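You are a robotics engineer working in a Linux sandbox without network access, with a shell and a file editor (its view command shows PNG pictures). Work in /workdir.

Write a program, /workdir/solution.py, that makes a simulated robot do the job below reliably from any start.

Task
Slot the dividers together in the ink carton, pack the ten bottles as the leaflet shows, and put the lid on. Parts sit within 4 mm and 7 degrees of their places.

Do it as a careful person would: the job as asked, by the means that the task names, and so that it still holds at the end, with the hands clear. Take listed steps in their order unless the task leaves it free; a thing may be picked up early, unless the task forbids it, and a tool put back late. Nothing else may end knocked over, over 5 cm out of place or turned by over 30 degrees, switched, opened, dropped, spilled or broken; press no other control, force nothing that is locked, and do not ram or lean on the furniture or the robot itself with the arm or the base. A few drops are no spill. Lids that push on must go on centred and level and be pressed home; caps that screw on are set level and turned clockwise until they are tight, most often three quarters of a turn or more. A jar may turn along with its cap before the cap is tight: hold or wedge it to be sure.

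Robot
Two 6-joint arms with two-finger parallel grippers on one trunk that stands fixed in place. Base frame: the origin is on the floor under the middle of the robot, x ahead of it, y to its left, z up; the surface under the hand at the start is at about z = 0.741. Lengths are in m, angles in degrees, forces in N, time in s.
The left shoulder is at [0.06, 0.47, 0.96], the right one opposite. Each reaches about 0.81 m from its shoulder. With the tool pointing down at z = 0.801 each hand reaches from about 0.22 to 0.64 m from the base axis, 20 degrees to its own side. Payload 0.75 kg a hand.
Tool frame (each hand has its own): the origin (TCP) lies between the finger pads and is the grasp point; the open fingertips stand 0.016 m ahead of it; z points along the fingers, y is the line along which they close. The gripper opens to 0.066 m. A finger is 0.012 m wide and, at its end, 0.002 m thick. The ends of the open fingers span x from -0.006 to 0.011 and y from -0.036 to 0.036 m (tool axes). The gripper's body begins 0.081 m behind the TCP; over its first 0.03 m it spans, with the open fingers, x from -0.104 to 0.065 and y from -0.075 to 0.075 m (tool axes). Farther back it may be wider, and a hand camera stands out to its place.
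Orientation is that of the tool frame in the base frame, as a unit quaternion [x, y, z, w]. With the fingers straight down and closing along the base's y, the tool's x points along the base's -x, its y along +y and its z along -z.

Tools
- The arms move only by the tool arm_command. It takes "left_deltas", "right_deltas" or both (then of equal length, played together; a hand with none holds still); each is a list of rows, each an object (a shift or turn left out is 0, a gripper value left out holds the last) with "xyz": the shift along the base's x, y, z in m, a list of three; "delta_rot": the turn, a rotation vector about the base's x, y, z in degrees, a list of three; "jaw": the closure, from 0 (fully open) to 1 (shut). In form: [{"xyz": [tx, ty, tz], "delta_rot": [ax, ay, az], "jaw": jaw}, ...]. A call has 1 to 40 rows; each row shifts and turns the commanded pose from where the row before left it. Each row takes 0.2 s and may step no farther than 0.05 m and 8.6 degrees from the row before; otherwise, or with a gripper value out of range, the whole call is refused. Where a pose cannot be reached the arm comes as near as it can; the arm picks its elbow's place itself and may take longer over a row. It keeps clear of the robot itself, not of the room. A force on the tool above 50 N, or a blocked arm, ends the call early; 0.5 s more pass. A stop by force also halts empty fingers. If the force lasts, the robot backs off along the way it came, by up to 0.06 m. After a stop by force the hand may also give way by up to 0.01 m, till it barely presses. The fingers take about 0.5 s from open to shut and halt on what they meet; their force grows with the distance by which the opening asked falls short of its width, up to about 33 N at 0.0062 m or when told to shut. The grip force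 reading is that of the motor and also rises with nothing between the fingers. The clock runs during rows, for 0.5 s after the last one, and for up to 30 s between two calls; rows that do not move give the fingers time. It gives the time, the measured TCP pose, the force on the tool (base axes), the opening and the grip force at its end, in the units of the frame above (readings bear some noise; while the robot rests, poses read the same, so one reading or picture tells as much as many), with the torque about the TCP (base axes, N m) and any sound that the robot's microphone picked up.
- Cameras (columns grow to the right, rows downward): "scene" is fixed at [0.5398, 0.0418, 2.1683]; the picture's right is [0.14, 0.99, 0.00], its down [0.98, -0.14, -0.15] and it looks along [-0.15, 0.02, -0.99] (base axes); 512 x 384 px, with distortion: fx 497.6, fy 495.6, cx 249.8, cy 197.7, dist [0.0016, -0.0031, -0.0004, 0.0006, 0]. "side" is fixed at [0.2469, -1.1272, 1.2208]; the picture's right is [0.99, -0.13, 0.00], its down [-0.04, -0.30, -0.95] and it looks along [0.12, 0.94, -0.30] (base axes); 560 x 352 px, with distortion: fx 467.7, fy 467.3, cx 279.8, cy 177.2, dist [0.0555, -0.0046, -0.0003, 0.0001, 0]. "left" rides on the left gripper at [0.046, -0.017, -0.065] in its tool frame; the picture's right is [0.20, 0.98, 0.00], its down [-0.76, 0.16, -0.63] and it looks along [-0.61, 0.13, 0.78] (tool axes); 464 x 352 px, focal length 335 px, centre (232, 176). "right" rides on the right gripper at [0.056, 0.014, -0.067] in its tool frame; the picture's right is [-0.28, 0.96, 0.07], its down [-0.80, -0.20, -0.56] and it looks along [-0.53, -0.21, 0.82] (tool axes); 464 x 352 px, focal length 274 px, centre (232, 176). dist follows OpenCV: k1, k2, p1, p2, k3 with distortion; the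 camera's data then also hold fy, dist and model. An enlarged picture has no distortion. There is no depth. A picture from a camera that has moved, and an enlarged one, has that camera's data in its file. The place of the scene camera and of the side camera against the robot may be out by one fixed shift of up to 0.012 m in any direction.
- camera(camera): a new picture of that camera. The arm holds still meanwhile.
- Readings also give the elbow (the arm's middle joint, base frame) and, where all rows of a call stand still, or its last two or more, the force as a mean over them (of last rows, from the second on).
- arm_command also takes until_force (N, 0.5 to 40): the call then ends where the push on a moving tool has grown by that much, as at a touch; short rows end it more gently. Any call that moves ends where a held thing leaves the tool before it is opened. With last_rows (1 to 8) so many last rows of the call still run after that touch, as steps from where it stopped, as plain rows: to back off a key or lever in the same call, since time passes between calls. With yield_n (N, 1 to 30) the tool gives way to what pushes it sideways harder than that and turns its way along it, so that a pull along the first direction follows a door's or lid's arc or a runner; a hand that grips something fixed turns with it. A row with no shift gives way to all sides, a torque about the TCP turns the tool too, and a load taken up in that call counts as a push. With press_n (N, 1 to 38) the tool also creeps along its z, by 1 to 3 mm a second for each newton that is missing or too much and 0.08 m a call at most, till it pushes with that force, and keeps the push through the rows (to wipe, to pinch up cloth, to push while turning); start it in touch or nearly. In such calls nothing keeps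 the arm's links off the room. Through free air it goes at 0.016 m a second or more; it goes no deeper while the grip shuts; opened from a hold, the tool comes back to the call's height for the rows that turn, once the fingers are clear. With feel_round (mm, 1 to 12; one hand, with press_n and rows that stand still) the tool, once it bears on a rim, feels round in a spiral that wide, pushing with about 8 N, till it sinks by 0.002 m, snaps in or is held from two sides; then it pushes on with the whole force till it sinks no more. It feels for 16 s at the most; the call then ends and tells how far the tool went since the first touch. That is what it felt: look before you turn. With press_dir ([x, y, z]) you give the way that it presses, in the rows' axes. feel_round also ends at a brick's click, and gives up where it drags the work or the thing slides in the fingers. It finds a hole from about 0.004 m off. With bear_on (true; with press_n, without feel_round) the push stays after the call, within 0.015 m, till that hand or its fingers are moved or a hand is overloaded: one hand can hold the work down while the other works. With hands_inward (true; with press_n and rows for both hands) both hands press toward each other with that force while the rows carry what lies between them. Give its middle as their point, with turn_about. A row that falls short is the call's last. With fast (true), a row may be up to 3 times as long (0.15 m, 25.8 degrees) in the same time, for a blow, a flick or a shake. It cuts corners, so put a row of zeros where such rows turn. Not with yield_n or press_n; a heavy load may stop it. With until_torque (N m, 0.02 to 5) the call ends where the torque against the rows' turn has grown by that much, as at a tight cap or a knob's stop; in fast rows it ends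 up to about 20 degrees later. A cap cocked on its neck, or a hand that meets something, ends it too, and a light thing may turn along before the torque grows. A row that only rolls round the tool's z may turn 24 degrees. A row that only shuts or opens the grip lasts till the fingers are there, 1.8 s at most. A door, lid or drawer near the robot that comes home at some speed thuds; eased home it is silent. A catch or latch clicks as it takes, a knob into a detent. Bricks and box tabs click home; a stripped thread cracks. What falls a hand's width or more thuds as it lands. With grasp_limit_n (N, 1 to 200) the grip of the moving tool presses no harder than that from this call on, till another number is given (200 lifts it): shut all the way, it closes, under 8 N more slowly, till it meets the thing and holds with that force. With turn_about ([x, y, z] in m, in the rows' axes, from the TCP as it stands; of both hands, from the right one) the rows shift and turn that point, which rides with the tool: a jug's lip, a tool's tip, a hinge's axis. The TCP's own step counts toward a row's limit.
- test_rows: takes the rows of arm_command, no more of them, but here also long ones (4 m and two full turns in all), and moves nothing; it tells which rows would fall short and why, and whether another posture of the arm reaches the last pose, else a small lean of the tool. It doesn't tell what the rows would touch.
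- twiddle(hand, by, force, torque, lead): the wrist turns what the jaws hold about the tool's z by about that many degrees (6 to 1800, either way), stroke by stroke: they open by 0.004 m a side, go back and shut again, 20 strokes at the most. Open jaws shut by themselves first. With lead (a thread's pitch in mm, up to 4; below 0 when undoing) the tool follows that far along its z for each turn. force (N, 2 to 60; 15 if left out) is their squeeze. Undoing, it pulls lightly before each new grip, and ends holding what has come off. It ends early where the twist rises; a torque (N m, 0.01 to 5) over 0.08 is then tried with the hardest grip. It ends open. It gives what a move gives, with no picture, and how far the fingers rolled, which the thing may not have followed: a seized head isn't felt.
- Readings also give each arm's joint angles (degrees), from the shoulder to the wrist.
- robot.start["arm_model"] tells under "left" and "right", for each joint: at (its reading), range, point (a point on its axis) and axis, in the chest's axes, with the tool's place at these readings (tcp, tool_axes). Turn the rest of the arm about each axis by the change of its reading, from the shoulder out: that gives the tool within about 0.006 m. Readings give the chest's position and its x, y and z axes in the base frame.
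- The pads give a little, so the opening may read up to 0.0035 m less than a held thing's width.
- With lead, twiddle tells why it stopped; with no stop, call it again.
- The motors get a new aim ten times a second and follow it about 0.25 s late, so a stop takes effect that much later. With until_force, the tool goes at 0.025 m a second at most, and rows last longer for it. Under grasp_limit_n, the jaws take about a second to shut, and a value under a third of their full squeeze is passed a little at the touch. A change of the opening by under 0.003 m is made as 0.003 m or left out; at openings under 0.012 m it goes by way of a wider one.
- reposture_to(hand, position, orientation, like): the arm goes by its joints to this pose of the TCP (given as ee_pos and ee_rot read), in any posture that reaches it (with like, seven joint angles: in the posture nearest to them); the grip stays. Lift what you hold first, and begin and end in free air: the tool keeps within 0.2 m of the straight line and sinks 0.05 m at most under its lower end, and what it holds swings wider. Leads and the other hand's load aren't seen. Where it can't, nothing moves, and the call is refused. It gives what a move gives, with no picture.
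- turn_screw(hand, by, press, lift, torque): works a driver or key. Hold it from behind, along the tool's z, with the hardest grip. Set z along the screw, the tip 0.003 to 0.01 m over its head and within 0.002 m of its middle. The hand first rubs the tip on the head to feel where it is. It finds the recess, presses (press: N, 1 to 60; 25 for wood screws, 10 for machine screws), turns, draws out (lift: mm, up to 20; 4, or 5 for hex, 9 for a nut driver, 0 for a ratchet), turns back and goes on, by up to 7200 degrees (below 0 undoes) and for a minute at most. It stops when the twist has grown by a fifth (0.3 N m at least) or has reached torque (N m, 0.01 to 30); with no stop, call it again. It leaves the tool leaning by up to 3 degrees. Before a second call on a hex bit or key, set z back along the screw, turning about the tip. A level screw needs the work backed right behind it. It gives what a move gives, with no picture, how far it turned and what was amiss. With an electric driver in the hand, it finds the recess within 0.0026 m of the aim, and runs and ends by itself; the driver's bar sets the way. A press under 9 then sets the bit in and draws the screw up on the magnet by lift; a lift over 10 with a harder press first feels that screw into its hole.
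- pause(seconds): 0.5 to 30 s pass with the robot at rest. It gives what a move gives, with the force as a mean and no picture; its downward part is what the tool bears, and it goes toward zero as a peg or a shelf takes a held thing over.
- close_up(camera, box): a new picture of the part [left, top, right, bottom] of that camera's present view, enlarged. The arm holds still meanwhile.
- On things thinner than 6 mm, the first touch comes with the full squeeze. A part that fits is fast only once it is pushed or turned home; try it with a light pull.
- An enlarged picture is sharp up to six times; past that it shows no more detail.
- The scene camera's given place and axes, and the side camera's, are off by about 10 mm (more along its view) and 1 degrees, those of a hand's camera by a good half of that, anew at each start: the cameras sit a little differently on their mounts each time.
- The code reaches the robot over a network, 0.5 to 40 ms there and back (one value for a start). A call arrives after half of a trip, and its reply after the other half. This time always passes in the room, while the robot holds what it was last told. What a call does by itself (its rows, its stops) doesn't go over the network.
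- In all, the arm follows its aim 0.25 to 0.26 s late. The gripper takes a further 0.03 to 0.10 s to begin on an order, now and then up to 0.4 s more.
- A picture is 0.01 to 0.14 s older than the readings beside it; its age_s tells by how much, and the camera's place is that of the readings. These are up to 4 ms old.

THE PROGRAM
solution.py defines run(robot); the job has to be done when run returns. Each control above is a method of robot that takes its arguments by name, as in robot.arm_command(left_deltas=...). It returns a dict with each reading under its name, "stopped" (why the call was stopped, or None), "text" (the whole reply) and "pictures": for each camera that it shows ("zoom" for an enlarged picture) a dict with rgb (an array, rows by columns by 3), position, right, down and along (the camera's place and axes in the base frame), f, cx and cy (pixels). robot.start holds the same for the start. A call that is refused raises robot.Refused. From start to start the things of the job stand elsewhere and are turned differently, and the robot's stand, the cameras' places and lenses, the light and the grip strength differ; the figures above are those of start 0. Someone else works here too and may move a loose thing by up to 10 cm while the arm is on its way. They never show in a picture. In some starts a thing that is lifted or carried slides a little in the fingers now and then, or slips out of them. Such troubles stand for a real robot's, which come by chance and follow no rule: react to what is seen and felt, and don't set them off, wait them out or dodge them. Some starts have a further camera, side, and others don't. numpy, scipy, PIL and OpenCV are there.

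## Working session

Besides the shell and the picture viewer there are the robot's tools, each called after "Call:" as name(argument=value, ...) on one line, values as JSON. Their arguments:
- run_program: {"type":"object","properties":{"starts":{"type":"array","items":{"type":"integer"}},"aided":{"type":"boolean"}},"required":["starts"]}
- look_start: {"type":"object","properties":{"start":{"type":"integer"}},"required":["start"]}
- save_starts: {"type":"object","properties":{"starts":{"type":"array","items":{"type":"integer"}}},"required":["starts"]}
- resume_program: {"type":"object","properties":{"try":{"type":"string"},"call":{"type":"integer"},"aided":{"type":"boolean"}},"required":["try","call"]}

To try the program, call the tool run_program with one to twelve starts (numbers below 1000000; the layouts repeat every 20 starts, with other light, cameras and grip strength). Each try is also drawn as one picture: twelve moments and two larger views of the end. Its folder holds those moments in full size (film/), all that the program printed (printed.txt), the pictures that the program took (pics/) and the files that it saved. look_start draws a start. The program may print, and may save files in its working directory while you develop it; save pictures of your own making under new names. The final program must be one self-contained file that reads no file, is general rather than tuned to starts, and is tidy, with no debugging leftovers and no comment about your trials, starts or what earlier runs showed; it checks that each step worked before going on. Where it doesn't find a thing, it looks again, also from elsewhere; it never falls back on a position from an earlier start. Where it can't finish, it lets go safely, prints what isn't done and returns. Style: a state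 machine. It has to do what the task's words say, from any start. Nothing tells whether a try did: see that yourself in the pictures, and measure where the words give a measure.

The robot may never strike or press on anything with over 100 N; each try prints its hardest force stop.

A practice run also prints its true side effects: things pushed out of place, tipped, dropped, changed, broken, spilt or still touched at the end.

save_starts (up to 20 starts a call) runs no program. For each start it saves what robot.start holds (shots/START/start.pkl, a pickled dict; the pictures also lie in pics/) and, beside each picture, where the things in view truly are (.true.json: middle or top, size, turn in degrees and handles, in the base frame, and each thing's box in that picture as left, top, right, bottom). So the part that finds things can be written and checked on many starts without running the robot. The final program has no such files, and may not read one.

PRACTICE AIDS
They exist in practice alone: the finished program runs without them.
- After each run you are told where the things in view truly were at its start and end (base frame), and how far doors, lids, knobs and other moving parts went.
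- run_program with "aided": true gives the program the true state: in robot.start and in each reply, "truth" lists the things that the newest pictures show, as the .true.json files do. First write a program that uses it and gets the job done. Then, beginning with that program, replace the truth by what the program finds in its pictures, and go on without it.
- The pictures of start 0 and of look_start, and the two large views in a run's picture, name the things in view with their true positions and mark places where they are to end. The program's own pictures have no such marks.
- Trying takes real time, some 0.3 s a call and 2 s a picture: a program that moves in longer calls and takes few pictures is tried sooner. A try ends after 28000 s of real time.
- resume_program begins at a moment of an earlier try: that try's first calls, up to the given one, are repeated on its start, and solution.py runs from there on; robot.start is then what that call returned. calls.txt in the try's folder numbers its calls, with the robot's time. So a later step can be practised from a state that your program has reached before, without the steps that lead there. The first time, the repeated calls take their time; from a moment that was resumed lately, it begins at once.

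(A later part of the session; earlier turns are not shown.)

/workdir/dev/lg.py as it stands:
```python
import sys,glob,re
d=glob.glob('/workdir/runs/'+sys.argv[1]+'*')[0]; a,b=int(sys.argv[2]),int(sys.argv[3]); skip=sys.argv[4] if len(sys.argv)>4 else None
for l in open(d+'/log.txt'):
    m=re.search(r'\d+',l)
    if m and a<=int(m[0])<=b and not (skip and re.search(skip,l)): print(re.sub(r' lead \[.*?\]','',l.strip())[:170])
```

```bash
cd /workdir && cat src/30_vision.py; sed -n 1,175p src/20_shapes.py
```

```text
# -------------------------------------------------------------------------------------- vision

RANDOM = np.random.default_rng(0)
HALF_HIDDEN_MATCH, GOOD_MATCH, SURE_MATCH = 0.36, 0.45, 0.56
GOOD_RESEMBLANCE = 0.3

Guess = namedtuple("Guess", "resemblance pose scale")
Match = namedtuple("Match", "pose scale info pull quality count")


class Picture:
    """An undistorted picture, the camera's frame, and which pixels the robot leaves clear."""

    def __init__(self, shot, frame):
        self.frame, self.f = frame, shot["f"]
        self.centre = np.array([shot["cx"], shot["cy"]]) - 0.5
        self.rgb = cv2.GaussianBlur(np.asarray(shot["rgb"], np.float32), (0, 0), 0.6)
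        self.clear = np.pad(np.ones(np.subtract(self.rgb.shape[:2], 6), np.uint8), 3)
        self.colours = None

    def project(self, points):
        """Pixels of points that are given in the camera's frame."""
        return self.centre + self.f * points[..., :2] / np.maximum(points[..., 2:], 1e-4)

    def lookup(self, layer, pixels):
        column, row = np.moveaxis(np.rint(pixels).astype(int), -1, 0)
        return layer[row.clip(0, layer.shape[0] - 1), column.clip(0, layer.shape[1] - 1)]

    def cover(self, points, margin):
        """Marks the convex hull of these points of the base frame as hidden."""
        points = carry(inv(self.frame.pose), points)
        points = (points[points[:, 2] > 2 * MM, None] + margin * radials(6)).reshape(-1, 3)
        if len(points):
            cv2.fillConvexPoly(self.clear, cv2.convexHull(self.project(points).astype(np.int32)), 0)

    def classify(self, table_height):
        """Rates each pixel for each colour of the job, taking the table's own colour as the reference."""
        smooth = np.log(cv2.GaussianBlur(self.rgb, (0, 0), 0.8) + 6)
        spots = np.column_stack(grid(np.arange(0.3, 0.6, 0.01), np.arange(-0.55, 0.6, 0.01), table_height))
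        pixels = self.project(carry(inv(self.frame.pose), spots))
        samples = self.lookup(smooth, pixels)[self.lookup(self.clear, pixels) > 0]
        if len(samples) < 50:
            samples = smooth[self.clear > 0][::20]
        greenness = samples[:, 1] - samples[:, 0]
        red, green, blue = np.moveaxis(smooth - np.median(samples[greenness >= np.median(greenness)], axis=0), 2, 0)
        redness, blueness = smooth[..., 0] - smooth[..., 1], smooth[..., 2] - smooth[..., 1]
        warmth = redness - blueness
        grey = ramp(np.abs(warmth), 0.42, 0.28)
        rating = {
            "red": ramp(redness + 0.5 * np.minimum(blueness, 0), 0.3, 0.5),
            "blue": ramp(blueness, 0.2, 0.35) * ramp(warmth, -0.25, -0.45),
            "black": grey * ramp(red - green, 0.05, 0.13) * ramp(green, 0.3, 0.05),
            "white": grey * ramp(red - green, 0.04, 0.1) * ramp(np.minimum(red, blue + 0.1), 0.1, 0.25),
            "table": (ramp(red - green, 0.13, 0.06) * ramp(np.abs(blue - green), 0.2, 0.1)
                      * ramp(green, -1.2, -0.8))}
        rating["brown"] = (ramp(red - green, 0.15, 0.3) * ramp(warmth, 0.1, 0.25) * (1 - rating["red"])
                           * (1 - rating["white"] * ramp(green, 0.2, 0.4)))
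        self.colours = {name: np.where(self.clear, layer, 0.3).astype(np.float32)
                        for name, layer in rating.items()}

    def resemblance(self, shape, poses):
        """How well the colours speak for the shape at each of these poses; 1 at best."""
        poses, total = inv(self.frame.pose) @ poses, 0
        for colour, weight, pairs in shape.probes:
            seen = [self.lookup(self.colours[colour], self.project(carry(poses, points)))
                    for points in pairs]
            total = total + weight * np.minimum(*seen).mean(axis=-1)
        return total

    def edges_across(self, pixels, normals, signs, reach):
        """The clearest edges within reach along each normal: their offsets and strengths (n, k)."""
        steps = np.arange(-reach - 1, reach + 1.5, 0.5)
        strip = 0
        for aside in (-1.2, 0, 1.2):
            spots = (pixels + aside * normals[:, ::-1] * [1, -1])[:, None] + steps[:, None] * normals[:, None]
            strip = strip + cv2.remap(self.rgb, spots.astype(np.float32), None, cv2.INTER_CUBIC) / 3
        slope = strip[:, 2:] - strip[:, :-2]
        size = norm(slope, axis=2)
        before, here, after = size[:, :-2], size[:, 1:-1], size[:, 2:]
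        contrast = here / (strip[:, 2:-2].mean(axis=2) + 40)
        strength = contrast ** 2 / (contrast ** 2 + 0.04 ** 2) * (here > before) * (here >= after)
        strength *= np.where(slope[:, 1:-1] @ [1, -0.4, 0] * signs[:, None] < 0, 0.3, 1)
        strength *= self.lookup(self.clear, spots[:, 2:-2])
        strength *= np.sqrt(here / (cv2.dilate(here, np.ones((1, 13), np.uint8)) + 1e-6))
        offsets = steps[2:-2] + 0.25 * (before - after) / np.minimum(before - 2 * here + after, -1e-6)
        best = np.argsort(-strength, axis=1)[:, :3 + reach // 5]
        return np.take_along_axis(offsets, best, 1).clip(-99, 99), np.take_along_axis(strength, best, 1)


class Outline:
    """The edge points of a shape that a picture should show, and how they move with the shape."""

    def __init__(self, picture, shape, pose, scale, others):
        camera = picture.frame.pose
        seen = inv(camera) @ pose
        points, tangent, face, other_face, lit, radius = np.split(shape.edges, [3, 6, 9, 12, 13], axis=1)
        to_eye = inv(seen)[:3, 3] / scale - points
        across = np.cross(tangent, to_eye)
        nearness = radius / np.maximum(norm(across, axis=1, keepdims=True), 1e-6)
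        points = points + radius * (np.sqrt(np.maximum(1 - nearness ** 2, 0)) * unit(across)
                                    + nearness * np.cross(unit(across), tangent))
        facing = np.maximum(np.sum(face * to_eye, axis=1), np.sum(other_face * to_eye, axis=1))
        spots = carry(seen, scale * points)
        keep = np.flatnonzero((facing > 0) & (np.abs(nearness[:, 0]) < 0.8) & (spots[:, 2] > 0.02)
                              & (norm(across, axis=1) > 0.2 * norm(to_eye, axis=1))
                              & (picture.lookup(picture.clear, picture.project(spots)) > 0))
        keep = keep[~hidden_by([], shape.drums, inv(seen)[:3, 3] / scale, points[keep], -0.3 * MM)]
        for other_shape, other_pose in others:
            if len(keep):
                back = inv(other_pose)
                keep = keep[~hidden_by(other_shape.boxes, other_shape.drums, (back @ camera)[:3, 3],
                                       carry(back @ pose, scale * points[keep]), 1.2 * MM)]
        points, spots, turned = points[keep], spots[keep], seen[:3, :3]
        self.pixels = picture.project(spots)
        self.per_metre = picture.f / spots[:, 2]
        plane = np.cross(spots, tangent[keep] @ turned.T)
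        plane /= np.maximum(norm(plane[:, :2], axis=1, keepdims=True), 1e-12)
        self.normals = plane[:, :2]
        gradient = self.per_metre[:, None] * plane @ turned
        self.jacobian = np.column_stack([gradient, np.cross(scale * points, gradient),
                                         np.sum(points * gradient, axis=1)])
        self.signs = (-np.sign(np.sum(gradient * other_face[keep], axis=1)) * lit[keep, 0]
                      * (np.sum(face * to_eye, axis=1)[keep] > 0))


def closest_edges(offsets, strengths, expected, width):
    """For each outline point, the offset of the edge that suits it best, and how well it does."""
    suits = strengths * np.exp(-0.5 * ((offsets - expected[:, None]) / width[:, None]) ** 2)
    rows, best = np.arange(len(suits)), suits.argmax(axis=1)
    return offsets[rows, best], suits[rows, best]


def anneal(score, count, first=600, later=150, rounds=9):
    """Maximises score(guesses, width) over vectors of standard normal unknowns, coarse to fine."""
    guesses = np.vstack([np.zeros(count), 1.2 * RANDOM.standard_normal((first, count))])
    for width in 0.5 * 0.65 ** np.arange(rounds):
        elite = guesses[np.argsort(-score(guesses, width))[:12]]
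        parents = elite[RANDOM.integers(12, size=(3, later))]
        guesses = np.vstack([elite, parents[0] + 0.5 * (parents[1] - parents[2])
                             + 0.6 * width * RANDOM.standard_normal((later, count))])
    return elite[0]


def match_outline(picture, shape, pose, scale, cov, others):
    """Fits a shape to a picture's edges; cov is the doubt about its pose (as own step) and scale.

    Returns a Match, or None if too little of the shape is in view.
    """
    root, guess = root_of(cov), np.zeros(7)
    for first in (True, False, False):
        step = root @ guess
        outline = Outline(picture, shape, pose @ to_pose(step), scale + step[6], others)
        count = len(outline.pixels)
        if count < 25:
            return None
        moves = outline.jacobian @ root
        doubt = norm(moves, axis=1)
        noise = np.hypot(0.35, 0.15 * MM * outline.per_metre)
        reach = int(np.clip(3 * np.percentile(doubt, 90), 4, 50)) if first else 5
        offsets, strengths = picture.edges_across(outline.pixels, outline.normals, outline.signs, reach)
        offsets += (moves @ guess)[:, None]
        if first:
            few = slice(None, None, 1 + count // 160)

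            def score(guesses, width):
                miss = offsets[few] - (guesses @ moves[few].T)[..., None]
                suits = strengths[few] / (1 + (miss / np.hypot(2 * noise, 0.5 * width * doubt)[few, None]) ** 2)
                return suits.max(axis=2).mean(axis=1) - 0.004 * np.sum(guesses ** 2, axis=1)

            guess = anneal(score, 7, *((600, 150) if reach > 5 else (60, 30, 4)))
        for width in (4, 3, 2, 2):
            found, suits = closest_edges(offsets, strengths, moves @ guess, width * noise)
            weights = suits / noise ** 2 / (2 + count / 30)
            guess = np.linalg.solve(moves.T * weights @ moves + np.eye(7), moves.T @ (weights * found))
    weighted = outline.jacobian.T * weights
    step = root @ guess
    return Match(pose @ to_pose(step), scale + step[6], weighted @ outline.jacobian,
                 weighted @ (found - moves @ guess), suits.mean(), count)


def likely_poses(picture, shape, table, scale, yaws, count, scale_doubt=0.0):
    """The most promising distinct Guesses at where on the table a shape stands, best first."""
    pitch = 0.006 if len(yaws) == 1 else 0.015
    places = table @ shift(*grid(np.arange(0.12, 0.92, pitch), np.arange(-0.8, 0.85, pitch)))
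    colour, _, pairs = shape.probes[0]
    tops = picture.project(carry(inv(picture.frame.pose) @ places, pairs[1, ::3]))
    places = places[np.mean(picture.lookup(picture.colours[colour], tops) > 0.5, axis=1) > 0.1]
    if not len(places):
        return []
    scores = np.array([picture.resemblance(shape, places @ turn("z", yaw) @ stretch(scale)) for yaw in yaws])
    poses, scores = places @ turn("z", yaws[scores.argmax(axis=0)]), scores.max(axis=0)
    sigma, found = np.array([pitch, pitch, 6 * DEG * (len(yaws) > 1), scale_doubt]), []
    while len(found) < count and scores.max() > 0.1:
        seed = poses[scores.argmax()]

        def guess(unknowns):
            x, y, yaw, growth = (unknowns * sigma).T
            pose = seed @ shift(x, y) @ turn("z", yaw)
            return Guess(picture.resemblance(shape, pose @ stretch(scale + growth)), pose, scale + growth)

        found.append(guess(anneal(lambda unknowns, _: guess(unknowns).resemblance, 4, 300, 100, 7)))
        scores[norm(poses[:, :2, 3] - seed[:2, 3], axis=1) < 4.5 * pitch] = 0
    return sorted(found, key=lambda entry: -entry.resemblance)


def stitch(whole, tiles):
    """One large shot out of enlarged tiles, each brought to the brightness of the whole view."""
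    zoom = tiles[0]["f"] / whole["f"]
    rough = cv2.resize(np.asarray(whole["rgb"], np.float32), None, fx=zoom, fy=zoom)
    large = {"rgb": rough.copy(), "f": tiles[0]["f"], "cx": zoom * whole["cx"], "cy": zoom * whole["cy"]}
    for tile in tiles:
        k = large["f"] / tile["f"]
        warp = np.array([[k, 0, large["cx"] - 0.5 - k * (tile["cx"] - 0.5)],
                         [0, k, large["cy"] - 0.5 - k * (tile["cy"] - 0.5)]])
        rgb = np.asarray(tile["rgb"], np.float32)
        inner = np.pad(np.ones(np.subtract(rgb.shape[:2], 4), np.uint8), 2)
        inside = cv2.warpAffine(inner, warp, rough.shape[1::-1], flags=cv2.INTER_NEAREST) > 0
        pixels = cv2.warpAffine(rgb, warp, rough.shape[1::-1], flags=cv2.INTER_CUBIC)[inside].clip(min=0)
        large["rgb"][inside] = pixels * rough[inside].mean(axis=0) / pixels.mean(axis=0)
    return large


# -------------------------------------------------------------------------------------- shapes
# Each has its origin in the middle of its foot and its length along x.

CARTON_SIZE, WALL, FLOOR = (220.0, 90.3, 62.65), 2.85, 3.8
LID_SIZE, HANDLE_LENGTH, HANDLE_HEIGHT, HANDLE_RADIUS = (229.0, 99.15, 43.7), 78.0, 67.65, 3.85
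RACK_SIZE, RACK_FLOOR, RACK_SLOTS = (68.3, 172.7, 21.0), 7.7, 35.3 * np.arange(-2, 3)
LONG_LENGTH, SHORT_LENGTH, CARD_THICKNESS, CARD_HEIGHT, CHAMFER = 212.7, 82.9, 2.85, 56.9, 2.95
BODY_RADIUS, BODY_HEIGHT, CAP_RADIUS, CAP_FOOT, BOTTLE_HEIGHT = 18.6, 53.9, 11.15, 65.0, 84.25
LABEL_HEIGHTS = (19.7, 47.0)
CELL_PITCH = 43.35
SLOTS = CELL_PITCH * np.array([-1.5, 1.5, -0.5, 0.5])
LEAFLET_WIDTH, LEAFLET_HEIGHT, LEAFLET_LEAN = 441.0, 319.0, 29 * DEG

INKS = ("red", "blue", "black")
EAST, NORTH, UP = np.eye(3)


class Shape:
    """What a thing looks like and what room it takes.

    edges: points on its outlines, for exact matching. Each row holds the point, the way the edge
        runs, the normals of the two faces that meet there, whether the first of them is a top face
        that catches the light and, for the outline of a round bar, the bar's radius.
    boxes, drums: solids, for what it hides and what may hit it.
    probes: pairs of points that should both have (or not both have) a colour, for finding it.
    """

    def __init__(self):
        self.edges, self.boxes, self.drums, self.probes = np.zeros((0, 14)), [], [], []

    @property
    def extent(self):
        """No solid part is farther than this from the origin."""
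        return max([norm(np.maximum(-low, high)) for low, high in self.boxes]
                   + [norm(drum[1:]) for drum in self.drums])

    def add_edge(self, points, tangent, face, other_face, lit=False, radius=0.0):
        rows = np.zeros((len(points), 14))
        rows[:, 0:3], rows[:, 3:6], rows[:, 6:9], rows[:, 9:12] = points * MM, tangent, face, other_face
        rows[:, 12], rows[:, 13] = lit, radius * MM
        self.edges = np.vstack([self.edges, rows])

    def add_line(self, start, end, face, other_face, pitch=2.0, **kind):
        way = np.subtract(end, start)
        count = max(1, round(norm(way) / pitch))
        self.add_edge(start + np.outer((np.arange(count) + 0.5) / count, way), unit(way),
                      face, other_face, **kind)

    def add_bar(self, start, end, radius, pitch=1.0):
        for side in (-1, 1):
            self.add_line(start, end, UP, -UP, pitch, radius=side * radius)

    def add_box(self, low, high):
        self.boxes.append((np.multiply(low, MM), np.multiply(high, MM)))

    def add_probes(self, colour, weight, points, twins=None):
        pairs = np.stack([points, points if twins is None else twins]) * MM
        self.probes.append((colour, weight, pairs))


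def radials(count):
    angles = np.arange(count) * 2 * np.pi / count
    return np.column_stack([np.cos(angles), np.sin(angles), np.zeros(count)])


def border(length, width, pitch):
    """Points round a level rectangle."""
    corners = np.array([[1, 1, 0], [-1, 1, 0], [-1, -1, 0], [1, -1, 0], [1, 1, 0]]) * [length, width, 0] / 2
    return np.vstack([np.linspace(a, b, max(1, round(norm(b - a) / pitch)), endpoint=False)
                      for a, b in itertools.pairwise(corners)])


def block_shape(size, wall=None):
    """A brown block, or with a wall thickness an open box."""
    shape, half, top = Shape(), np.array([size[0], size[1], 0]) / 2, size[2] * UP
    for out in (EAST, NORTH, -EAST, -NORTH):
        along = np.cross(UP, out)
        a, b = (out - along) * half, (out + along) * half
        shape.add_line(a + top, b + top, UP, out, lit=True)
        shape.add_line(a, b, out, out, pitch=5)
        shape.add_line(b, b + top, out, along)
        if wall:
            shape.add_line(a + top + wall * (along - out), b + top - wall * (along + out), UP, -out, lit=True)
            shape.add_box(*np.sort([a, b + top - wall * out], axis=0))
    shape.add_box(-half, half + (FLOOR * UP if wall else top))
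    for weight, margin in ((0.7, -8), (0.3, -40), (-1, 10)):
        points = border(size[0] + margin, size[1] + margin, 18)
        shape.add_probes("brown", weight, points, points + top)
    return shape


def lid_shape():
    shape, end, height = block_shape(LID_SIZE), HANDLE_LENGTH / 2, HANDLE_HEIGHT
    shape.add_bar((8 - end, 0, height), (end - 8, 0, height), HANDLE_RADIUS)
    shape.add_box((-end - HANDLE_RADIUS, -HANDLE_RADIUS, LID_SIZE[2]),
                  (end + HANDLE_RADIUS, HANDLE_RADIUS, height + HANDLE_RADIUS))
    bar = np.linspace((8 - end, 0, height), (end - 8, 0, height), 7)
    shape.add_probes("brown", -0.3, bar)
    return shape


def carton_shape():
    shape = block_shape(CARTON_SIZE, WALL)
    shape.add_probes("white", -2, np.linspace((0, -35, CARTON_SIZE[2]), (0, 35, CARTON_SIZE[2]), 15))
    return shape


def divider_shape(length, slots):
    """A card with cut corners; slots are those that open upward."""
    shape, end, top, cut = Shape(), length / 2, CARD_HEIGHT, CHAMFER
    outline = [(cut - end, 0), (-end, cut), (-end, top - cut), (cut - end, top)]
    for x in sorted(slots):
        outline += [(x - 5, top), (x - 2, top - 5), (x - 2, top / 2),
                    (x + 2, top / 2), (x + 2, top - 5), (x + 5, top)]
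    outline += [(end - cut, top), (end, top - cut), (end, cut), (end - cut, 0), (cut - end, 0)]
    corners = np.insert(np.array(outline, float), 1, 0, axis=1)
    normals = unit(np.cross(np.diff(corners, axis=0), NORTH))
    half = NORTH * CARD_THICKNESS / 2
    for k, (a, b) in enumerate(itertools.pairwise(corners)):
        for side in (-1, 1):
            shape.add_line(a + side * half, b + side * half, normals[k], side * NORTH,
                           pitch=1.5, lit=normals[k][2] > 0.6)
        tells_length = abs(a[0]) == end - cut and a[2] == top
        shape.add_line(a - half / 2, a + half / 2, normals[k], normals[k - 1], pitch=0.16 if tells_length else 0.7)
    shape.add_box(-end * EAST - half, end * EAST + half + top * UP)
    return shape


def full_rack_shape():
    """The rack with the upper edge of a card over each slot."""
    shape = block_shape(RACK_SIZE)
    for slot, side in itertools.product(RACK_SLOTS, (-1, 1)):
        middle = (slot + side * CARD_THICKNESS / 2) * NORTH + (RACK_FLOOR + CARD_HEIGHT) * UP
        shape.add_line(middle - 30 * EAST, middle + 30 * EAST, UP, side * NORTH, lit=True)
    return shape


def bottle_shape(ink):
    shape, out = Shape(), radials(64)
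    around = np.cross(UP, out)
    shape.add_edge(CAP_RADIUS * out + BOTTLE_HEIGHT * UP, around, UP, out)
    shape.add_edge(BODY_RADIUS * out + BODY_HEIGHT * UP, around, -out, -out)
    for height in LABEL_HEIGHTS:
        shape.add_edge(BODY_RADIUS * out + height * UP, around, out - 0.1 * UP, out - 0.1 * UP)
    shape.add_bar((CAP_FOOT + 2) * UP, (BOTTLE_HEIGHT - 1) * UP, CAP_RADIUS, pitch=1.5)
    shape.add_bar(6 * UP, (BODY_HEIGHT - 1) * UP, BODY_RADIUS, pitch=2.0)
    shape.drums = MM * np.array([[0, BODY_HEIGHT, BODY_RADIUS], [0, BODY_HEIGHT + 5, BODY_RADIUS - 4],
                                 [CAP_FOOT, BOTTLE_HEIGHT, CAP_RADIUS]])
    out = radials(10)
    shape.add_probes(ink, 0.5, (CAP_RADIUS - 3) * out + BOTTLE_HEIGHT * UP)
    shape.add_probes(ink, 0.5, (BODY_RADIUS - 3) * out + BODY_HEIGHT * UP)
    shape.add_probes("table", -0.3, (BODY_RADIUS - 4) * out + 8 * UP)
    ring = (BODY_RADIUS + 4) * out
    shape.add_probes(ink, -1, ring + LABEL_HEIGHTS[1] * UP, (CAP_RADIUS + 5) * out + BOTTLE_HEIGHT * UP)
    return shape


def fallen_bottle_shape(ink):
    """Only the probes, for a bottle that lies along x with the middle of its label over the origin."""
    def upper_side(lengths, radius):
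        along, angle = grid(lengths - np.mean(LABEL_HEIGHTS), np.array([-35, 0, 35]) * DEG)
        return np.column_stack([along, radius * np.sin(angle), BODY_RADIUS + radius * np.cos(angle)])

    shape, label = Shape(), upper_side((24, 30, 37, 43), BODY_RADIUS)
    shape.add_probes(ink, 0.4, upper_side((5, 14, 51), BODY_RADIUS))
    shape.add_probes(ink, 0.3, upper_side((60, 70, 80), CAP_RADIUS))
    shape.add_probes("white", 0.3, label)
    shape.add_probes(ink, -0.5, label)
    shape.add_probes("table", -0.5, label)
    return shape


def on_leaflet(left, right, bottom, top, count=3):
```

```bash
cd /workdir/dev && python3 lg.py 030_start302 316 338 | cut -c1-150; python3 lg.py 030_start302 392 398 'mv' | cut -c1-150
```

```text
mv 316 r [494.3 -60.7 846.6] off [-1.6 -0.6 -0.4 -0.2 0.3 -0.3] +--++- gap 24.2 F [-2.2 -2.3 -7.9]
mv 317 r [493 -61.7 929.8] off [-2.2 -1.5 -1.6 -0.2 0.1 0.2] +--++- gap 24.2 F [-2.3 -1.2 -7.3]
317 t497 TAKE_UP>carry
mv 318 r [302.5 118.8 924.1] off [-0.9 -2.8 -7.4 -1 0.4 -0.2] ++-++- gap 24.2 F [-9.8 -22.7 -4.2]
318 t499 CARRY>align
see 319 red bottle q0.54 n98 [-7.7 0.1 1.2 0.2 1.9 0] sd [0.4 0.2 0.2 0.2 0.4 0.3]
mv 320 r [306 127.1 924.2] off [0.6 0.9 2.1 0.3 -0.3 0.2] +-+--- gap 24.2 F [11.1 25.6 1.4]
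mv 321 r [305.5 126.4 902.8] off [0 0.2 -2.3 0 0 -0.4] +++--+ gap 24.2 F [2.6 5.5 4.9]
see 322 red bottle q0.50 n100 [1.2 -0.8 -0.7 -0.5 0.3 0] sd [0.4 0.2 0.2 0.2 0.4 0.3]
see 322 carton q0.95 n57 [3 -1.9 0.1 0 0 -0.1] sd [0.3 0.6 0.3 0.1 0.1 0.4]
mv 323 r [306 127.6 893.1] off [-1 0.6 -0.7 -0.3 -0.1 0.2] -+++-- gap 24.2 F [-0.7 0.6 2.2]
mv 324 r [306.6 127.3 891.9] off [-0.2 -0.1 -1.2 -0.2 0 0.1] -+++-- gap 24.2 F [-2.8 -4.4 2]
324 t504 ALIGN>lower est [-0.5 0.5 62.9 -0.1 0.4 0.1] true-est [3.6 -1.2 -0.8] tilt 2
mv 325 r [306.9 126.9 889.9] off [-0.2 -0.1 3.9 0.4 0 0] --++-+ gap 24.2 F [9.8 23.9 -1]
mv 326 r [307.4 127.4 889.4] off [0.3 0.5 5.6 0.8 0.1 -0.3] -+++-+ gap 24.2 F [2.6 6 9.3]
mv 327 r [307.4 126.6 888.8] off [0.3 0.2 7.2 0.8 0.2 -0.4] -+++-+ gap 23.8 F [-8.9 -19.1 5.7]
mv 328 r [307.3 127.7 887.7] off [0.2 1.4 8.2 1.1 0.1 -0.4] -+++-+ gap 23.8 F [-1 -0.5 8.6]
mv 329 r [305.5 126.1 878.9] off [-1.8 0.5 1.7 0.4 0.3 -0.3] -+++-+ gap 23 F [-6 -14.5 3.9]
mv 330 r [306.4 128.3 876.5] off [-1.8 2.6 9 0.8 0.1 -0.1] -+++-+ gap 22.6 F [-1.9 -3.7 9.2]
mv 331 r [306.5 128.3 874.4] off [-2.1 3.3 9.1 1 -0.2 0.1] -+++-+ gap 22.6 F [-2.5 -3.1 10.4]
mv 332 r [306.8 128.4 873.2] off [-2 3.5 9.9 1 -0.2 0.1] -+++-+ gap 22.6 F [-1 0.1 11.1]
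mv 333 r [307.4 129.3 872] off [-1.5 4.4 10.7 1.3 -0.5 0.3] -+++-+ gap 22.6 F [2.7 8.4 12.4]
mv 334 r [307.8 129.5 871.2] off [-0.7 4.6 12 1.5 -0.4 0] -+++-+ gap 22.6 F [1.4 6.4 13.8]
334 t528 LOWER>ease est [4.2 0.1 42.2 0.1 -1.1 -0.2] true-est [-10.6 -7.6 -41] tilt 35
mv 335 r [306.7 126.5 876.6] off [-0.3 -0.5 -0.6 -0.1 0.2 -0.5] +--+++ gap 22.2 F [4.1 7.7 -3.8]
see 336 red bottle q0.54 n91 [3.8 1.2 -3 0.7 5.8 0.1] sd [0.5 0.2 0.2 0.2 0.4 0.3]
see 336 carton q0.60 n71 [2 -6.9 0 0 0 1.9] sd [0.3 0.6 0.3 0.1 0.1 0.3]
see 336 short divider q0.21 n46 [0 0 0 0 0 0] sd [0.6 0.6 0.5 0.5 0.4 0.4] FAIL
336 t530 EASE>lower
mv 337 r [303.8 118.1 871.2] off [-2.6 2.5 6.2 0.6 -0.1 -0.3] --++-- gap 22.2 F [6.2 17.1 0.4]
mv 338 r [303.8 117 866.1] off [-3.6 2.5 6.2 0.6 -0.1 -0.2] -+++-- gap 21.8 F [-7.3 -14.7 10.2]
see 393 red bottle q0.52 n83 [50.7 -0.1 8.2 -0.1 -31.1 0] sd [0.4 0.3 0.2 0.2 0.4 0.3]
see 393 carton q0.63 n109 [2.2 -2 0.9 -0.1 -0.1 -0.7] sd [0.5 0.6 0.2 0.1 0.1 0.4]
see 393 long divider q0.83 n67 [-2.9 0.1 0.2 0.1 0.3 0.5] sd [0.7 2 0.5 1.8 0.2 0.5]
see 393 short divider q0.99 n47 [-0.1 0.1 0.1 -0.4 0 0.1] sd [0.8 0.9 0.4 0.8 0.4 0.6]
393 t650 EASE>lower
PRINT 394 Setback: the right arm stopped: stopped in row 6 (right hand): the held thing left the tool; the commanded pose is now the measured one.
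394 t652 RECOVER>release
397 t657 RELEASE>verify
see 398 carton q0.68 n182 [2.9 0.8 -0.1 0 0 -0.4] sd [0.3 0.3 0.2 0.1 0.1 0.2]
see 398 long divider q0.95 n66 [-1.3 1.4 -0.2 0.9 -0.1 1.2] sd [0.4 1.8 0.5 1.8 0.2 0.3]
see 398 short divider q0.98 n78 [1.2 0.1 0 -0.3 0.1 1.2] sd [0.5 0.9 0.4 0.9 0.4 0.3]
see 398 red bottle q0.46 n109 [-1.2 -0.7 -0.7 -0.4 -1.4 0] sd [0.8 0.5 0.6 0.3 0.4 1]
398 t657 VERIFY>choose est [-1.3 -0.5 -0.7 -0.6 -1.3 0] true-est [-3.5 4.9 32.9] tilt 100
398 t657 CHOOSE>inspect right red bottle cost 3.3 at [408.4 -177] -> seat [88.1 -22.1 0] q [62.6 51.3 58.2 2.4 41.4 -6.7] tilt 30
```

View /workdir/v/m.png

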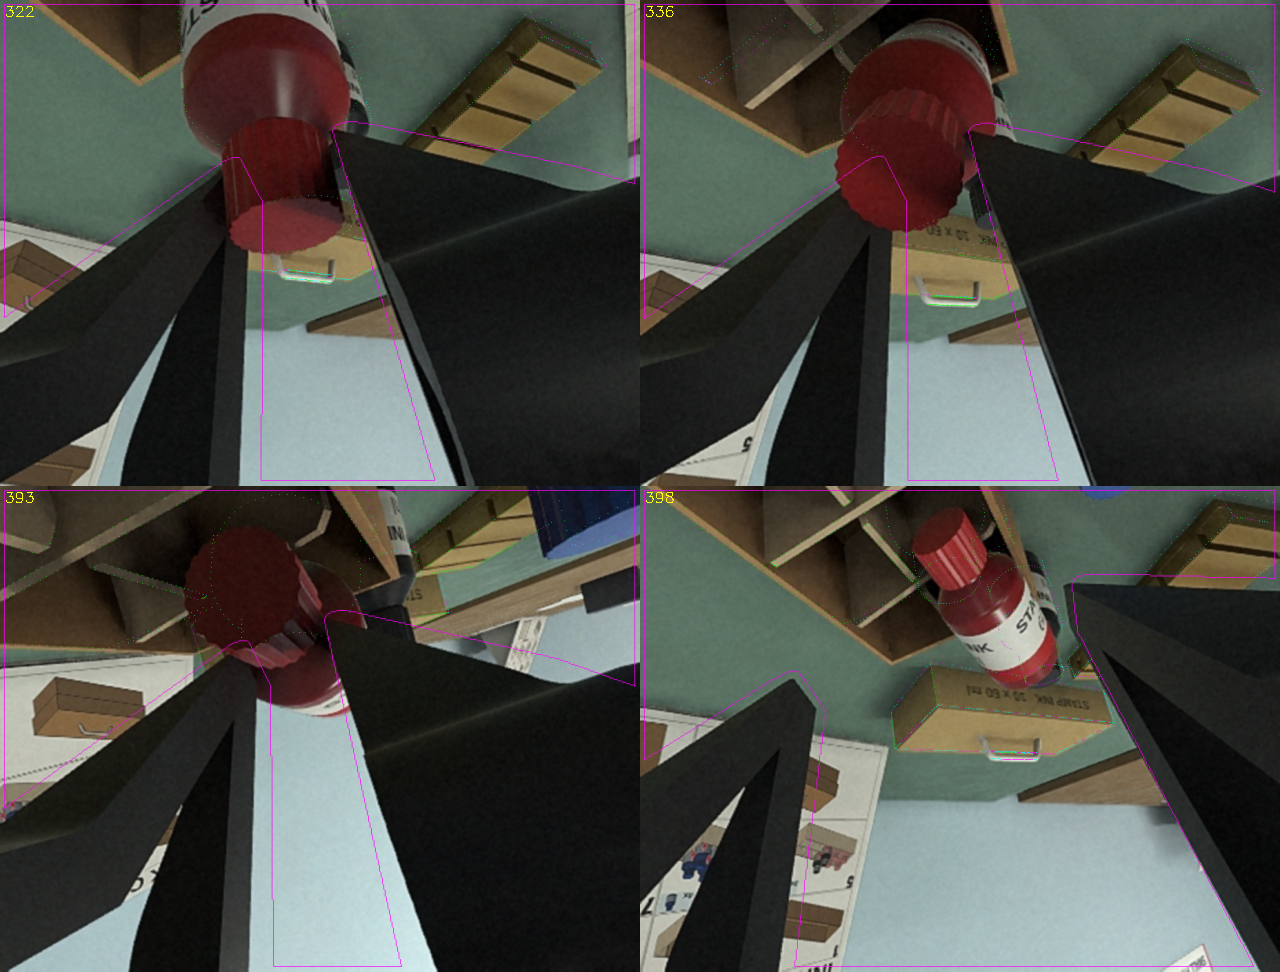

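```bash
cd /workdir/dev && python3 lg.py 030_start302 0 51 'mv|attempt' | awk '/see/{printf "%s:%s%s(%s)%s ", $2,substr($3,1,3),($4 ~ /^q/?$4:$5),($4 ~ /^q/?$5:$6),(/FAIL/?"F":""); next} {print}' | cut -c1-420 | sed 's/q0//g'; grep -h CALIB ../runs/030_*/log.txt | cut -c1-120
```

```text
12:lon.79(n782) 12:sho.84(n252) 12:sho.83(n250) 12:sho.82(n253) 12:sho.81(n252) 12 t12 SURVEY>calibrate missing [] ['red', 'black', 'blue']
14:finq1.00(n183) 14:lon.76(n744) 14:rac.93(n95) 14:sho.94(n140) 14:sho.75(n79) 14:sho.83(n171) 14:sho.88(n212) 14:lid.67(n542) learnt 14 True
16:fin.94(n183) 16:car.90(n88) 16:blu.89(n193) 16:bla.87(n118) 16:blu.86(n207) 16:blu.85(n80) learnt 16 True
18:lid.73(n377) 18:lon.77(n298) 18:rac.87(n55) 18:lon.77(n298) 18:lid.73(n377) 18:rac.87(n55) learnt 18 True
20:car.88(n202) 20:bla.89(n174) 20:blu.87(n206) 20:blu.87(n207) 20:red.87(n203) learnt 20 True
22:car.95(n271) 22:bla.90(n69) 22:lid.45(n110) 22:lon.81(n68) 22:rac.95(n46) 22:sho.87(n42) 22:sho.88(n41) learnt 22 True
25:car.90(n65) 25:bla.88(n196) 25:blu.86(n201) 25:blu.86(n52) 25:red.95(n39) learnt 25 True
27:lon.80(n618) 27:rac.96(n36) 27:sho.86(n97) 27:sho.93(n168) 27:sho.92(n210) 27:lid.70(n417) learnt 27 True
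30:fin.86(n200) 30:bla.96(n128) 30:red.90(n208) learnt 30 True
32:fin.85(n200) 32:blu.93(n194) 32:red.88(n98) 32:bla.86(n68) 32:red.91(n208) learnt 32 True
34:blu.37(n207)F 34:car.56(n309) 34:bla.32(n122)F 34:blu.31(n207)F 34:blu.29(n85)F 34:car.56(n311) 34:blu.29(n85)F 34:blu.31(n207)F 34:bla.32(n122)F 34:blu.28(n206)F 34:bla.72(n127) 34:car.21(n288)F 34:blu.33(n207)F 34:blu.36(n207)F 34:blu.55(n70) 34:blu.63(n207) 34:blu.55(n77) 34:bla.37(n140)F 34:car.18(n282)F 34:blu.38(n207)F 34:car.55(n306) 34:blu.29(n207)F 34:blu.33(n
36:blu.31(n161)F 36:red.54(n206) 36:red.54(n161) 36:car.13(n156)F 36:red.74(n75) 36:red.35(n206)F 36:red.59(n161) 36:red.51(n206) 36:blu.27(n159)F 36:red.40(n207)F 36:car.13(n156)F 36:red.74(n75) 36:red.54(n206) 36:red.54(n161) 36:red.40(n207)F 36:red.74(n75) 36:car.15(n152)F 36:blu.26(n159)F 36:red.54(n206) 36:blu.26(n159)F 36:red.55(n161) 36:car.13(n156)F 36:red.74(n75)
38:red.30(n128)F 38:red.87(n206) 38:blu.91(n208) 38:red.89(n179) 38:blu.88(n46) 38:blu.26(n208)F 38:red.87(n206) 38:blu.92(n45) 38:red.88(n128) 38:red.89(n178) 38:red.87(n206) 38:red.88(n128) 38:blu.91(n208) 38:blu.89(n46) 38:red.89(n178) learnt 38 True
41:red.84(n184) 41:red.77(n194) 41:red.88(n153) learnt 41 True
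43:car.31(n58)F 43:red.23(n204)F 43:red.23(n204)F 43:car.31(n58)F 43:car.31(n58)F 43:red.23(n203)F 43:red.24(n204)F 43:car.31(n58)F 43:car.31(n58)F 43:red.26(n202)F 43:red.23(n204)F 43:car.31(n58)F 43:red.24(n204)F 43:car.31(n58)F 43:red.23(n204)F 43:car.31(n58)F learnt 43 False
45:bla.96(n128) 45:blu.85(n33) 45:red.90(n207) learnt 45 True
47:blu.89(n194) 47:red.86(n97) 47:bla.85(n106) 47:red.81(n200) learnt 47 True
49:blu.32(n206)F 49:car.54(n296) 49:bla.29(n128)F 49:blu.29(n208)F 49:blu.29(n81)F 49:blu.32(n208)F 49:bla.67(n135) 49:car.21(n276)F 49:blu.47(n73) 49:blu.32(n207)F 49:blu.32(n208)F 49:blu.32(n206)F 49:car.54(n297) 49:bla.28(n128)F 49:blu.29(n81)F 49:blu.32(n206)F 49:blu.56(n71) 49:blu.48(n208) 49:bla.59(n148) 49:car.20(n275)F 49:blu.32(n206)F 49:blu.62(n74) 49:bla.63(n14
51:blu.28(n161)F 51:red.50(n205) 51:red.54(n161) 51:car.16(n152)F 51:red.50(n75) 51:red.39(n206)F 51:red.84(n207) 51:blu.25(n166)F 51:car.82(n153) 51:red.84(n205) 51:red.92(n161) 51:red.92(n61) 51:red.84(n207) 51:red.86(n161) 51:red.91(n61) 51:red.86(n206) 51:blu.85(n170) 51:car.86(n153) learnt 51 True
t166:CAL223.5([-1.5) 51 t166 SEEK>choose
51 t166 CHOOSE>choose_work_place
51 t166 CHOOSE_WORK_PLACE>inspect right black bottle cost 0.4 at [299.1 40.5] -> table [520 -225 20] q [28.9 38.5 78.7 -1.1 53.8 6.1] tilt 10
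42 t128 CALIBRATE>seek L 220.9 [-0.5 0.1 -0.1 2.7 -4.7 -2.3] [0.7 0.2 0 -0.7 -0.2 -3.1]
42 t122 CALIBRATE>seek L 212.3 [0.5 -0.3 0.4 0.1 0.2 -2.5] [-0.6 0.2 0.1 4 0.2 0.2]
51 t166 CALIBRATE>seek L 223.5 [-1.5 -0.2 0 2.2 2.3 -2.6] [-0.8 0.1 -0.8 -0.4 -0.7 2.8]
42 t128 CALIBRATE>seek L 216.7 [-0.4 -0.2 -0.1 1.3 2 -2.1] [-0.1 -0.3 -0.3 1 -3.6 -3.9]
42 t135 CALIBRATE>seek L 219.4 [0.5 -0.2 0.3 -1.9 0.7 0.1] [0.5 0 0.1 -1.8 -1.6 1.4]
42 t129 CALIBRATE>seek L 221.3 [-0.8 -0.2 0.1 1.4 0.7 -0.4] [-0.3 0.3 0.1 0.2 1.8 -1.7]
42 t133 CALIBRATE>seek L 212.3 [0.4 -0.1 0.2 -0.1 2 -2.4] [-0.8 0.2 0.1 2.7 -2.6 -0.4]
43 t134 CALIBRATE>seek L 209.1 [0.4 0.1 -0.1 -2.4 0.1 3] [-0.9 -0.3 -0.1 2.1 2.4 -1]
41 t118 CALIBRATE>seek L 211.8 [-1.1 -0.1 0.2 4.8 -1.2 -4.7] [0.8 0 0.3 -1.7 -1.4 -0.6]
43 t136 CALIBRATE>seek L 209.2 [0.6 0 -0.4 -3.5 2.4 -0.1] [0 -0.2 -0.1 -1.3 -0.4 0]
43 t129 CALIBRATE>seek L 209.8 [-2 -0.1 -0.3 5.5 -2.6 1.1] [-0.7 0.2 0.2 2.1 0 0]
43 t129 CALIBRATE>seek L 208.3 [1 0.5 0.3 -3 -0.4 -0.2] [0.3 0.2 -0.1 -0.6 -0.7 -1.8]
```

```bash
cd /workdir/dev && python3 lg.py 030_start302 28 34 'mv' | head -22 | cut -c1-140; cat moved.py t_cal2.py; sed -n 135,218p ../src/10_base.py
```

```text
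see 30 fingers q0.86 n200 [7.2 -3.5 -2.6 0.3 0.5 0.8] sd [0.1 0.2 0.3 0.4 0.3 0.2]
attempt 30
see 30 black bottle q0.96 n128 [1.2 -5.8 -5 -0.7 1.1 0.8] sd [0.5 0.5 1.5 0.4 0.4 30]
see 30 red bottle q0.90 n208 [-2.3 5.4 0.9 0.3 0 1.3] sd [0.4 0.3 0.5 0.2 0.2 30]
learnt 30 True
see 32 fingers q0.85 n200 [0 0.1 0.1 0.2 -0.1 0.1] sd [0.1 0.1 0.2 0.3 0.2 0.2]
attempt 32
see 32 blue bottle q0.93 n194 [0.6 -2.1 0.2 0 0.2 -0.1] sd [0.2 0.2 0.7 0.2 0.2 30]
see 32 red bottle q0.88 n98 [0.1 0 0 0 0 0] sd [0.2 0.1 0.4 0.1 0.1 30]
see 32 black bottle q0.86 n68 [-0.2 0 0.4 -0.1 0 0] sd [0.2 0.2 0.4 0.1 0.1 30]
see 32 red bottle q0.91 n208 [0.1 0 0.1 0 0 0] sd [0.3 0.2 0.3 0.1 0.1 30]
learnt 32 True
attempt 34
see 34 blue bottle q0.37 n207 [0 0 0 0 0 0] sd [1.6 1.2 0.8 0.3 0.3 30] FAIL
see 34 carton q0.56 n309 [0.5 6.6 -0.5 0.7 0.2 0.5] sd [0.5 0.4 0.6 0.2 0.1 0.1]
see 34 black bottle q0.32 n122 [0 0 0 0 0 0] sd [0.3 0.5 0.5 0.2 0.2 30] FAIL
see 34 blue bottle q0.31 n207 [0 0 0 0 0 0] sd [0.3 0.5 0.6 0.2 0.2 30] FAIL
see 34 blue bottle q0.29 n85 [0 0 0 0 0 0] sd [0.4 0.6 0.8 0.2 0.2 30] FAIL
attempt 34
see 34 carton q0.56 n311 [0.5 6.6 -0.4 0.7 0.2 0.5] sd [0.5 0.4 0.6 0.2 0.1 0.1]
see 34 blue bottle q0.29 n85 [0 0 0 0 0 0] sd [0.4 0.6 0.8 0.2 0.2 30] FAIL
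see 34 blue bottle q0.31 n207 [0 0 0 0 0 0] sd [0.3 0.5 0.6 0.2 0.2 30] FAIL
import pickle,glob,sys,numpy as np
for d in sorted(sum([glob.glob('/workdir/runs/'+a+'*') for a in sys.argv[1:]],[])):
    f=open(d+'/replies.pkl','rb'); s=pickle.load(f); n=0; known=[[u['name'],np.array(u['centre'])] for u in s['truth']]; hands=[]; out=[]
    while n<700:
        try: name,kw,r=pickle.load(f)
        except EOFError: break
        n+=1
        if 'left_ee_pos' in r: hands=(hands+[r['left_ee_pos'],r['right_ee_pos']])[-4:]
        T=r.get('truth',[]); free=list(range(len(known))); rest=[]
        for u in T:
            c=[k for k in free if known[k][0]==u['name'] and np.linalg.norm(known[k][1]-u['centre'])<.012]
            if c: free.remove(c[0]); known[c[0]][1]=np.array(u['centre'])
            else: rest.append(u)
        for u in rest:
            c=[k for k in free if known[k][0]==u['name']]
            if not c: known.append([u['name'],np.array(u['centre'])]); continue
            k=min(c,key=lambda k:np.linalg.norm(known[k][1]-u['centre']))
            if min(np.linalg.norm(np.subtract(h,u['centre'])) for h in hands)>.1 and u['centre'][2]<.8 and len(T)>=len(known): out.append((n,u['name'],(known[k][1]*1000).astype(int).tolist(),[int(x*1000) for x in u['centre']]))
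            known[k][1]=np.array(u['centre']); free.remove(k)
    print(d[-12:],out[:2])
from harness import *
Arm.follow=lambda s,r,touching=False,**o: s.drive(r[-1:],**o)
def drive(s,w,gap=None,rest=0,**o): s.take_readings(s.robot.arm_command()); s.wish=s.joints.reading
Arm.drive=drive
d=sys.argv[1]; out='/tmp/cal/'+os.path.basename(d); os.makedirs(out,exist_ok=True)
t=time.time(); R=Replay(d,43); job=go(R,out); L=open(out+'/log.txt').read().split('\n'); s=''; qs=[]; att=[]
for l in L:
    if 'attempt' in l or 'learnt' in l:
        if qs: att.append(np.mean(qs))
        qs=[.45] if 'attempt' in l else []
    if 'learnt' in l: s+=' %.0f'%(100*max(att))+('x%d'%len(att) if len(att)>1 else '')+('' if 'True' in l else '!'); att=[]
    if 'see' in l.split()[:1] and qs: qs.append(0 if 'FAIL' in l else float(l.split(' q')[1][:4]))
N,E=compare(job.world,R.start['truth'])
print(d[-3:],'%.0fs'%(time.time()-t),s,'| err',np.sort(norm(E,axis=1))[[len(E)//2,-1]],job.calibrated)
    upper, crank = np.hypot(ELBOW_OFFSET, UPPER_ARM), np.arctan2(ELBOW_OFFSET, UPPER_ARM)
    span = np.sqrt(x * x + y * y + z * z)
    with np.errstate(invalid="ignore"):
        rise = np.arccos((upper ** 2 + span ** 2 - FOREARM ** 2) / (2 * upper * span))
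        bend = np.arccos((upper ** 2 + FOREARM ** 2 - span ** 2) / (2 * upper * FOREARM))
    waist = np.arctan2(y, x)
    shoulder = np.pi / 2 - np.arctan2(z, np.hypot(x, y)) - rise - crank
    elbow = np.pi - bend + crank
    wrist = turn("y", np.pi / 2 - shoulder - elbow) @ turn("z", -waist) @ tool @ turn("y", -np.pi / 2)
    return np.stack([waist, shoulder, elbow,
                     np.arctan2(wrist[..., 1, 0], -wrist[..., 2, 0]),
                     np.arccos(np.clip(wrist[..., 0, 0], -1, 1)),
                     np.arctan2(wrist[..., 0, 1], wrist[..., 0, 2])], axis=-1)


# ------------------------------------------------------------------------------- the estimate

class Belief:
    """A joint Gaussian estimate of everything that is only roughly known."""

    def __init__(self):
        self.mean = np.zeros(0)
        self.cov = np.zeros((0, 0))

    def add(self, sigma):
        """Adds unknowns with mean zero and returns their place in the state."""
        span = slice(len(self.mean), len(self.mean) + len(sigma))
        self.mean = np.pad(self.mean, (0, len(sigma)))
        self.cov = np.pad(self.cov, (0, len(sigma)))
        self.reset(span, sigma)
        return span

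    def reset(self, span, sigma):
        self.mean[span] = self.cov[span, :] = self.cov[:, span] = 0
        self.cov[span, span] = np.diag(np.square(sigma))

    def absorb(self, model, info, pull):
        """Iterated Kalman update with the likelihood exp(pull . m - m . info . m / 2).

        model() gives m and its Jacobian at the present mean.
        """
        start = self.mean.copy()
        for _ in range(3):
            value, jacobian = model()
            cross = self.cov @ jacobian.T
            gain = cross @ inv(np.eye(len(value)) + info @ jacobian @ cross)
            self.mean = start + gain @ (pull + info @ (jacobian @ (self.mean - start) - value))
        cov = self.cov - gain @ info @ cross.T
        self.cov = (cov + cov.T) / 2


class Frame:
    """A pose in the estimate: a nominal pose on a parent frame, followed by an unknown step."""

    def __init__(self, belief, parent, nominal, sigma):
        self.belief, self.parent, self.nominal = belief, parent, nominal
        self.span = belief.add(sigma)

    def put(self, parent, nominal, sigma):
        """Forgets what was known and starts afresh on this parent."""
        self.parent, self.nominal = parent, nominal
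        self.belief.reset(self.span, sigma)

    def loosen(self, sigma):
        """Allows for a further unknown step."""
        self.belief.cov[self.span, self.span] += np.diag(np.square(sigma))

    @property
    def local(self):
        return self.nominal @ to_pose(self.belief.mean[self.span])

    @property
    def pose(self):
        return self.parent.pose @ self.local if self.parent else self.local

    def linearise(self):
        """The pose, and its twist in the base frame for each unknown of the estimate."""
        base, twists = (self.parent.linearise() if self.parent
                        else (np.eye(4), np.zeros((6, len(self.belief.mean)))))
        pose, axes = base @ self.local, (base @ self.nominal)[:3, :3]
        twists[:, self.span] = np.block([[axes, np.cross(pose[:3, 3], axes.T).T],
                                         [np.zeros((3, 3)), axes]])
        return pose, twists
```

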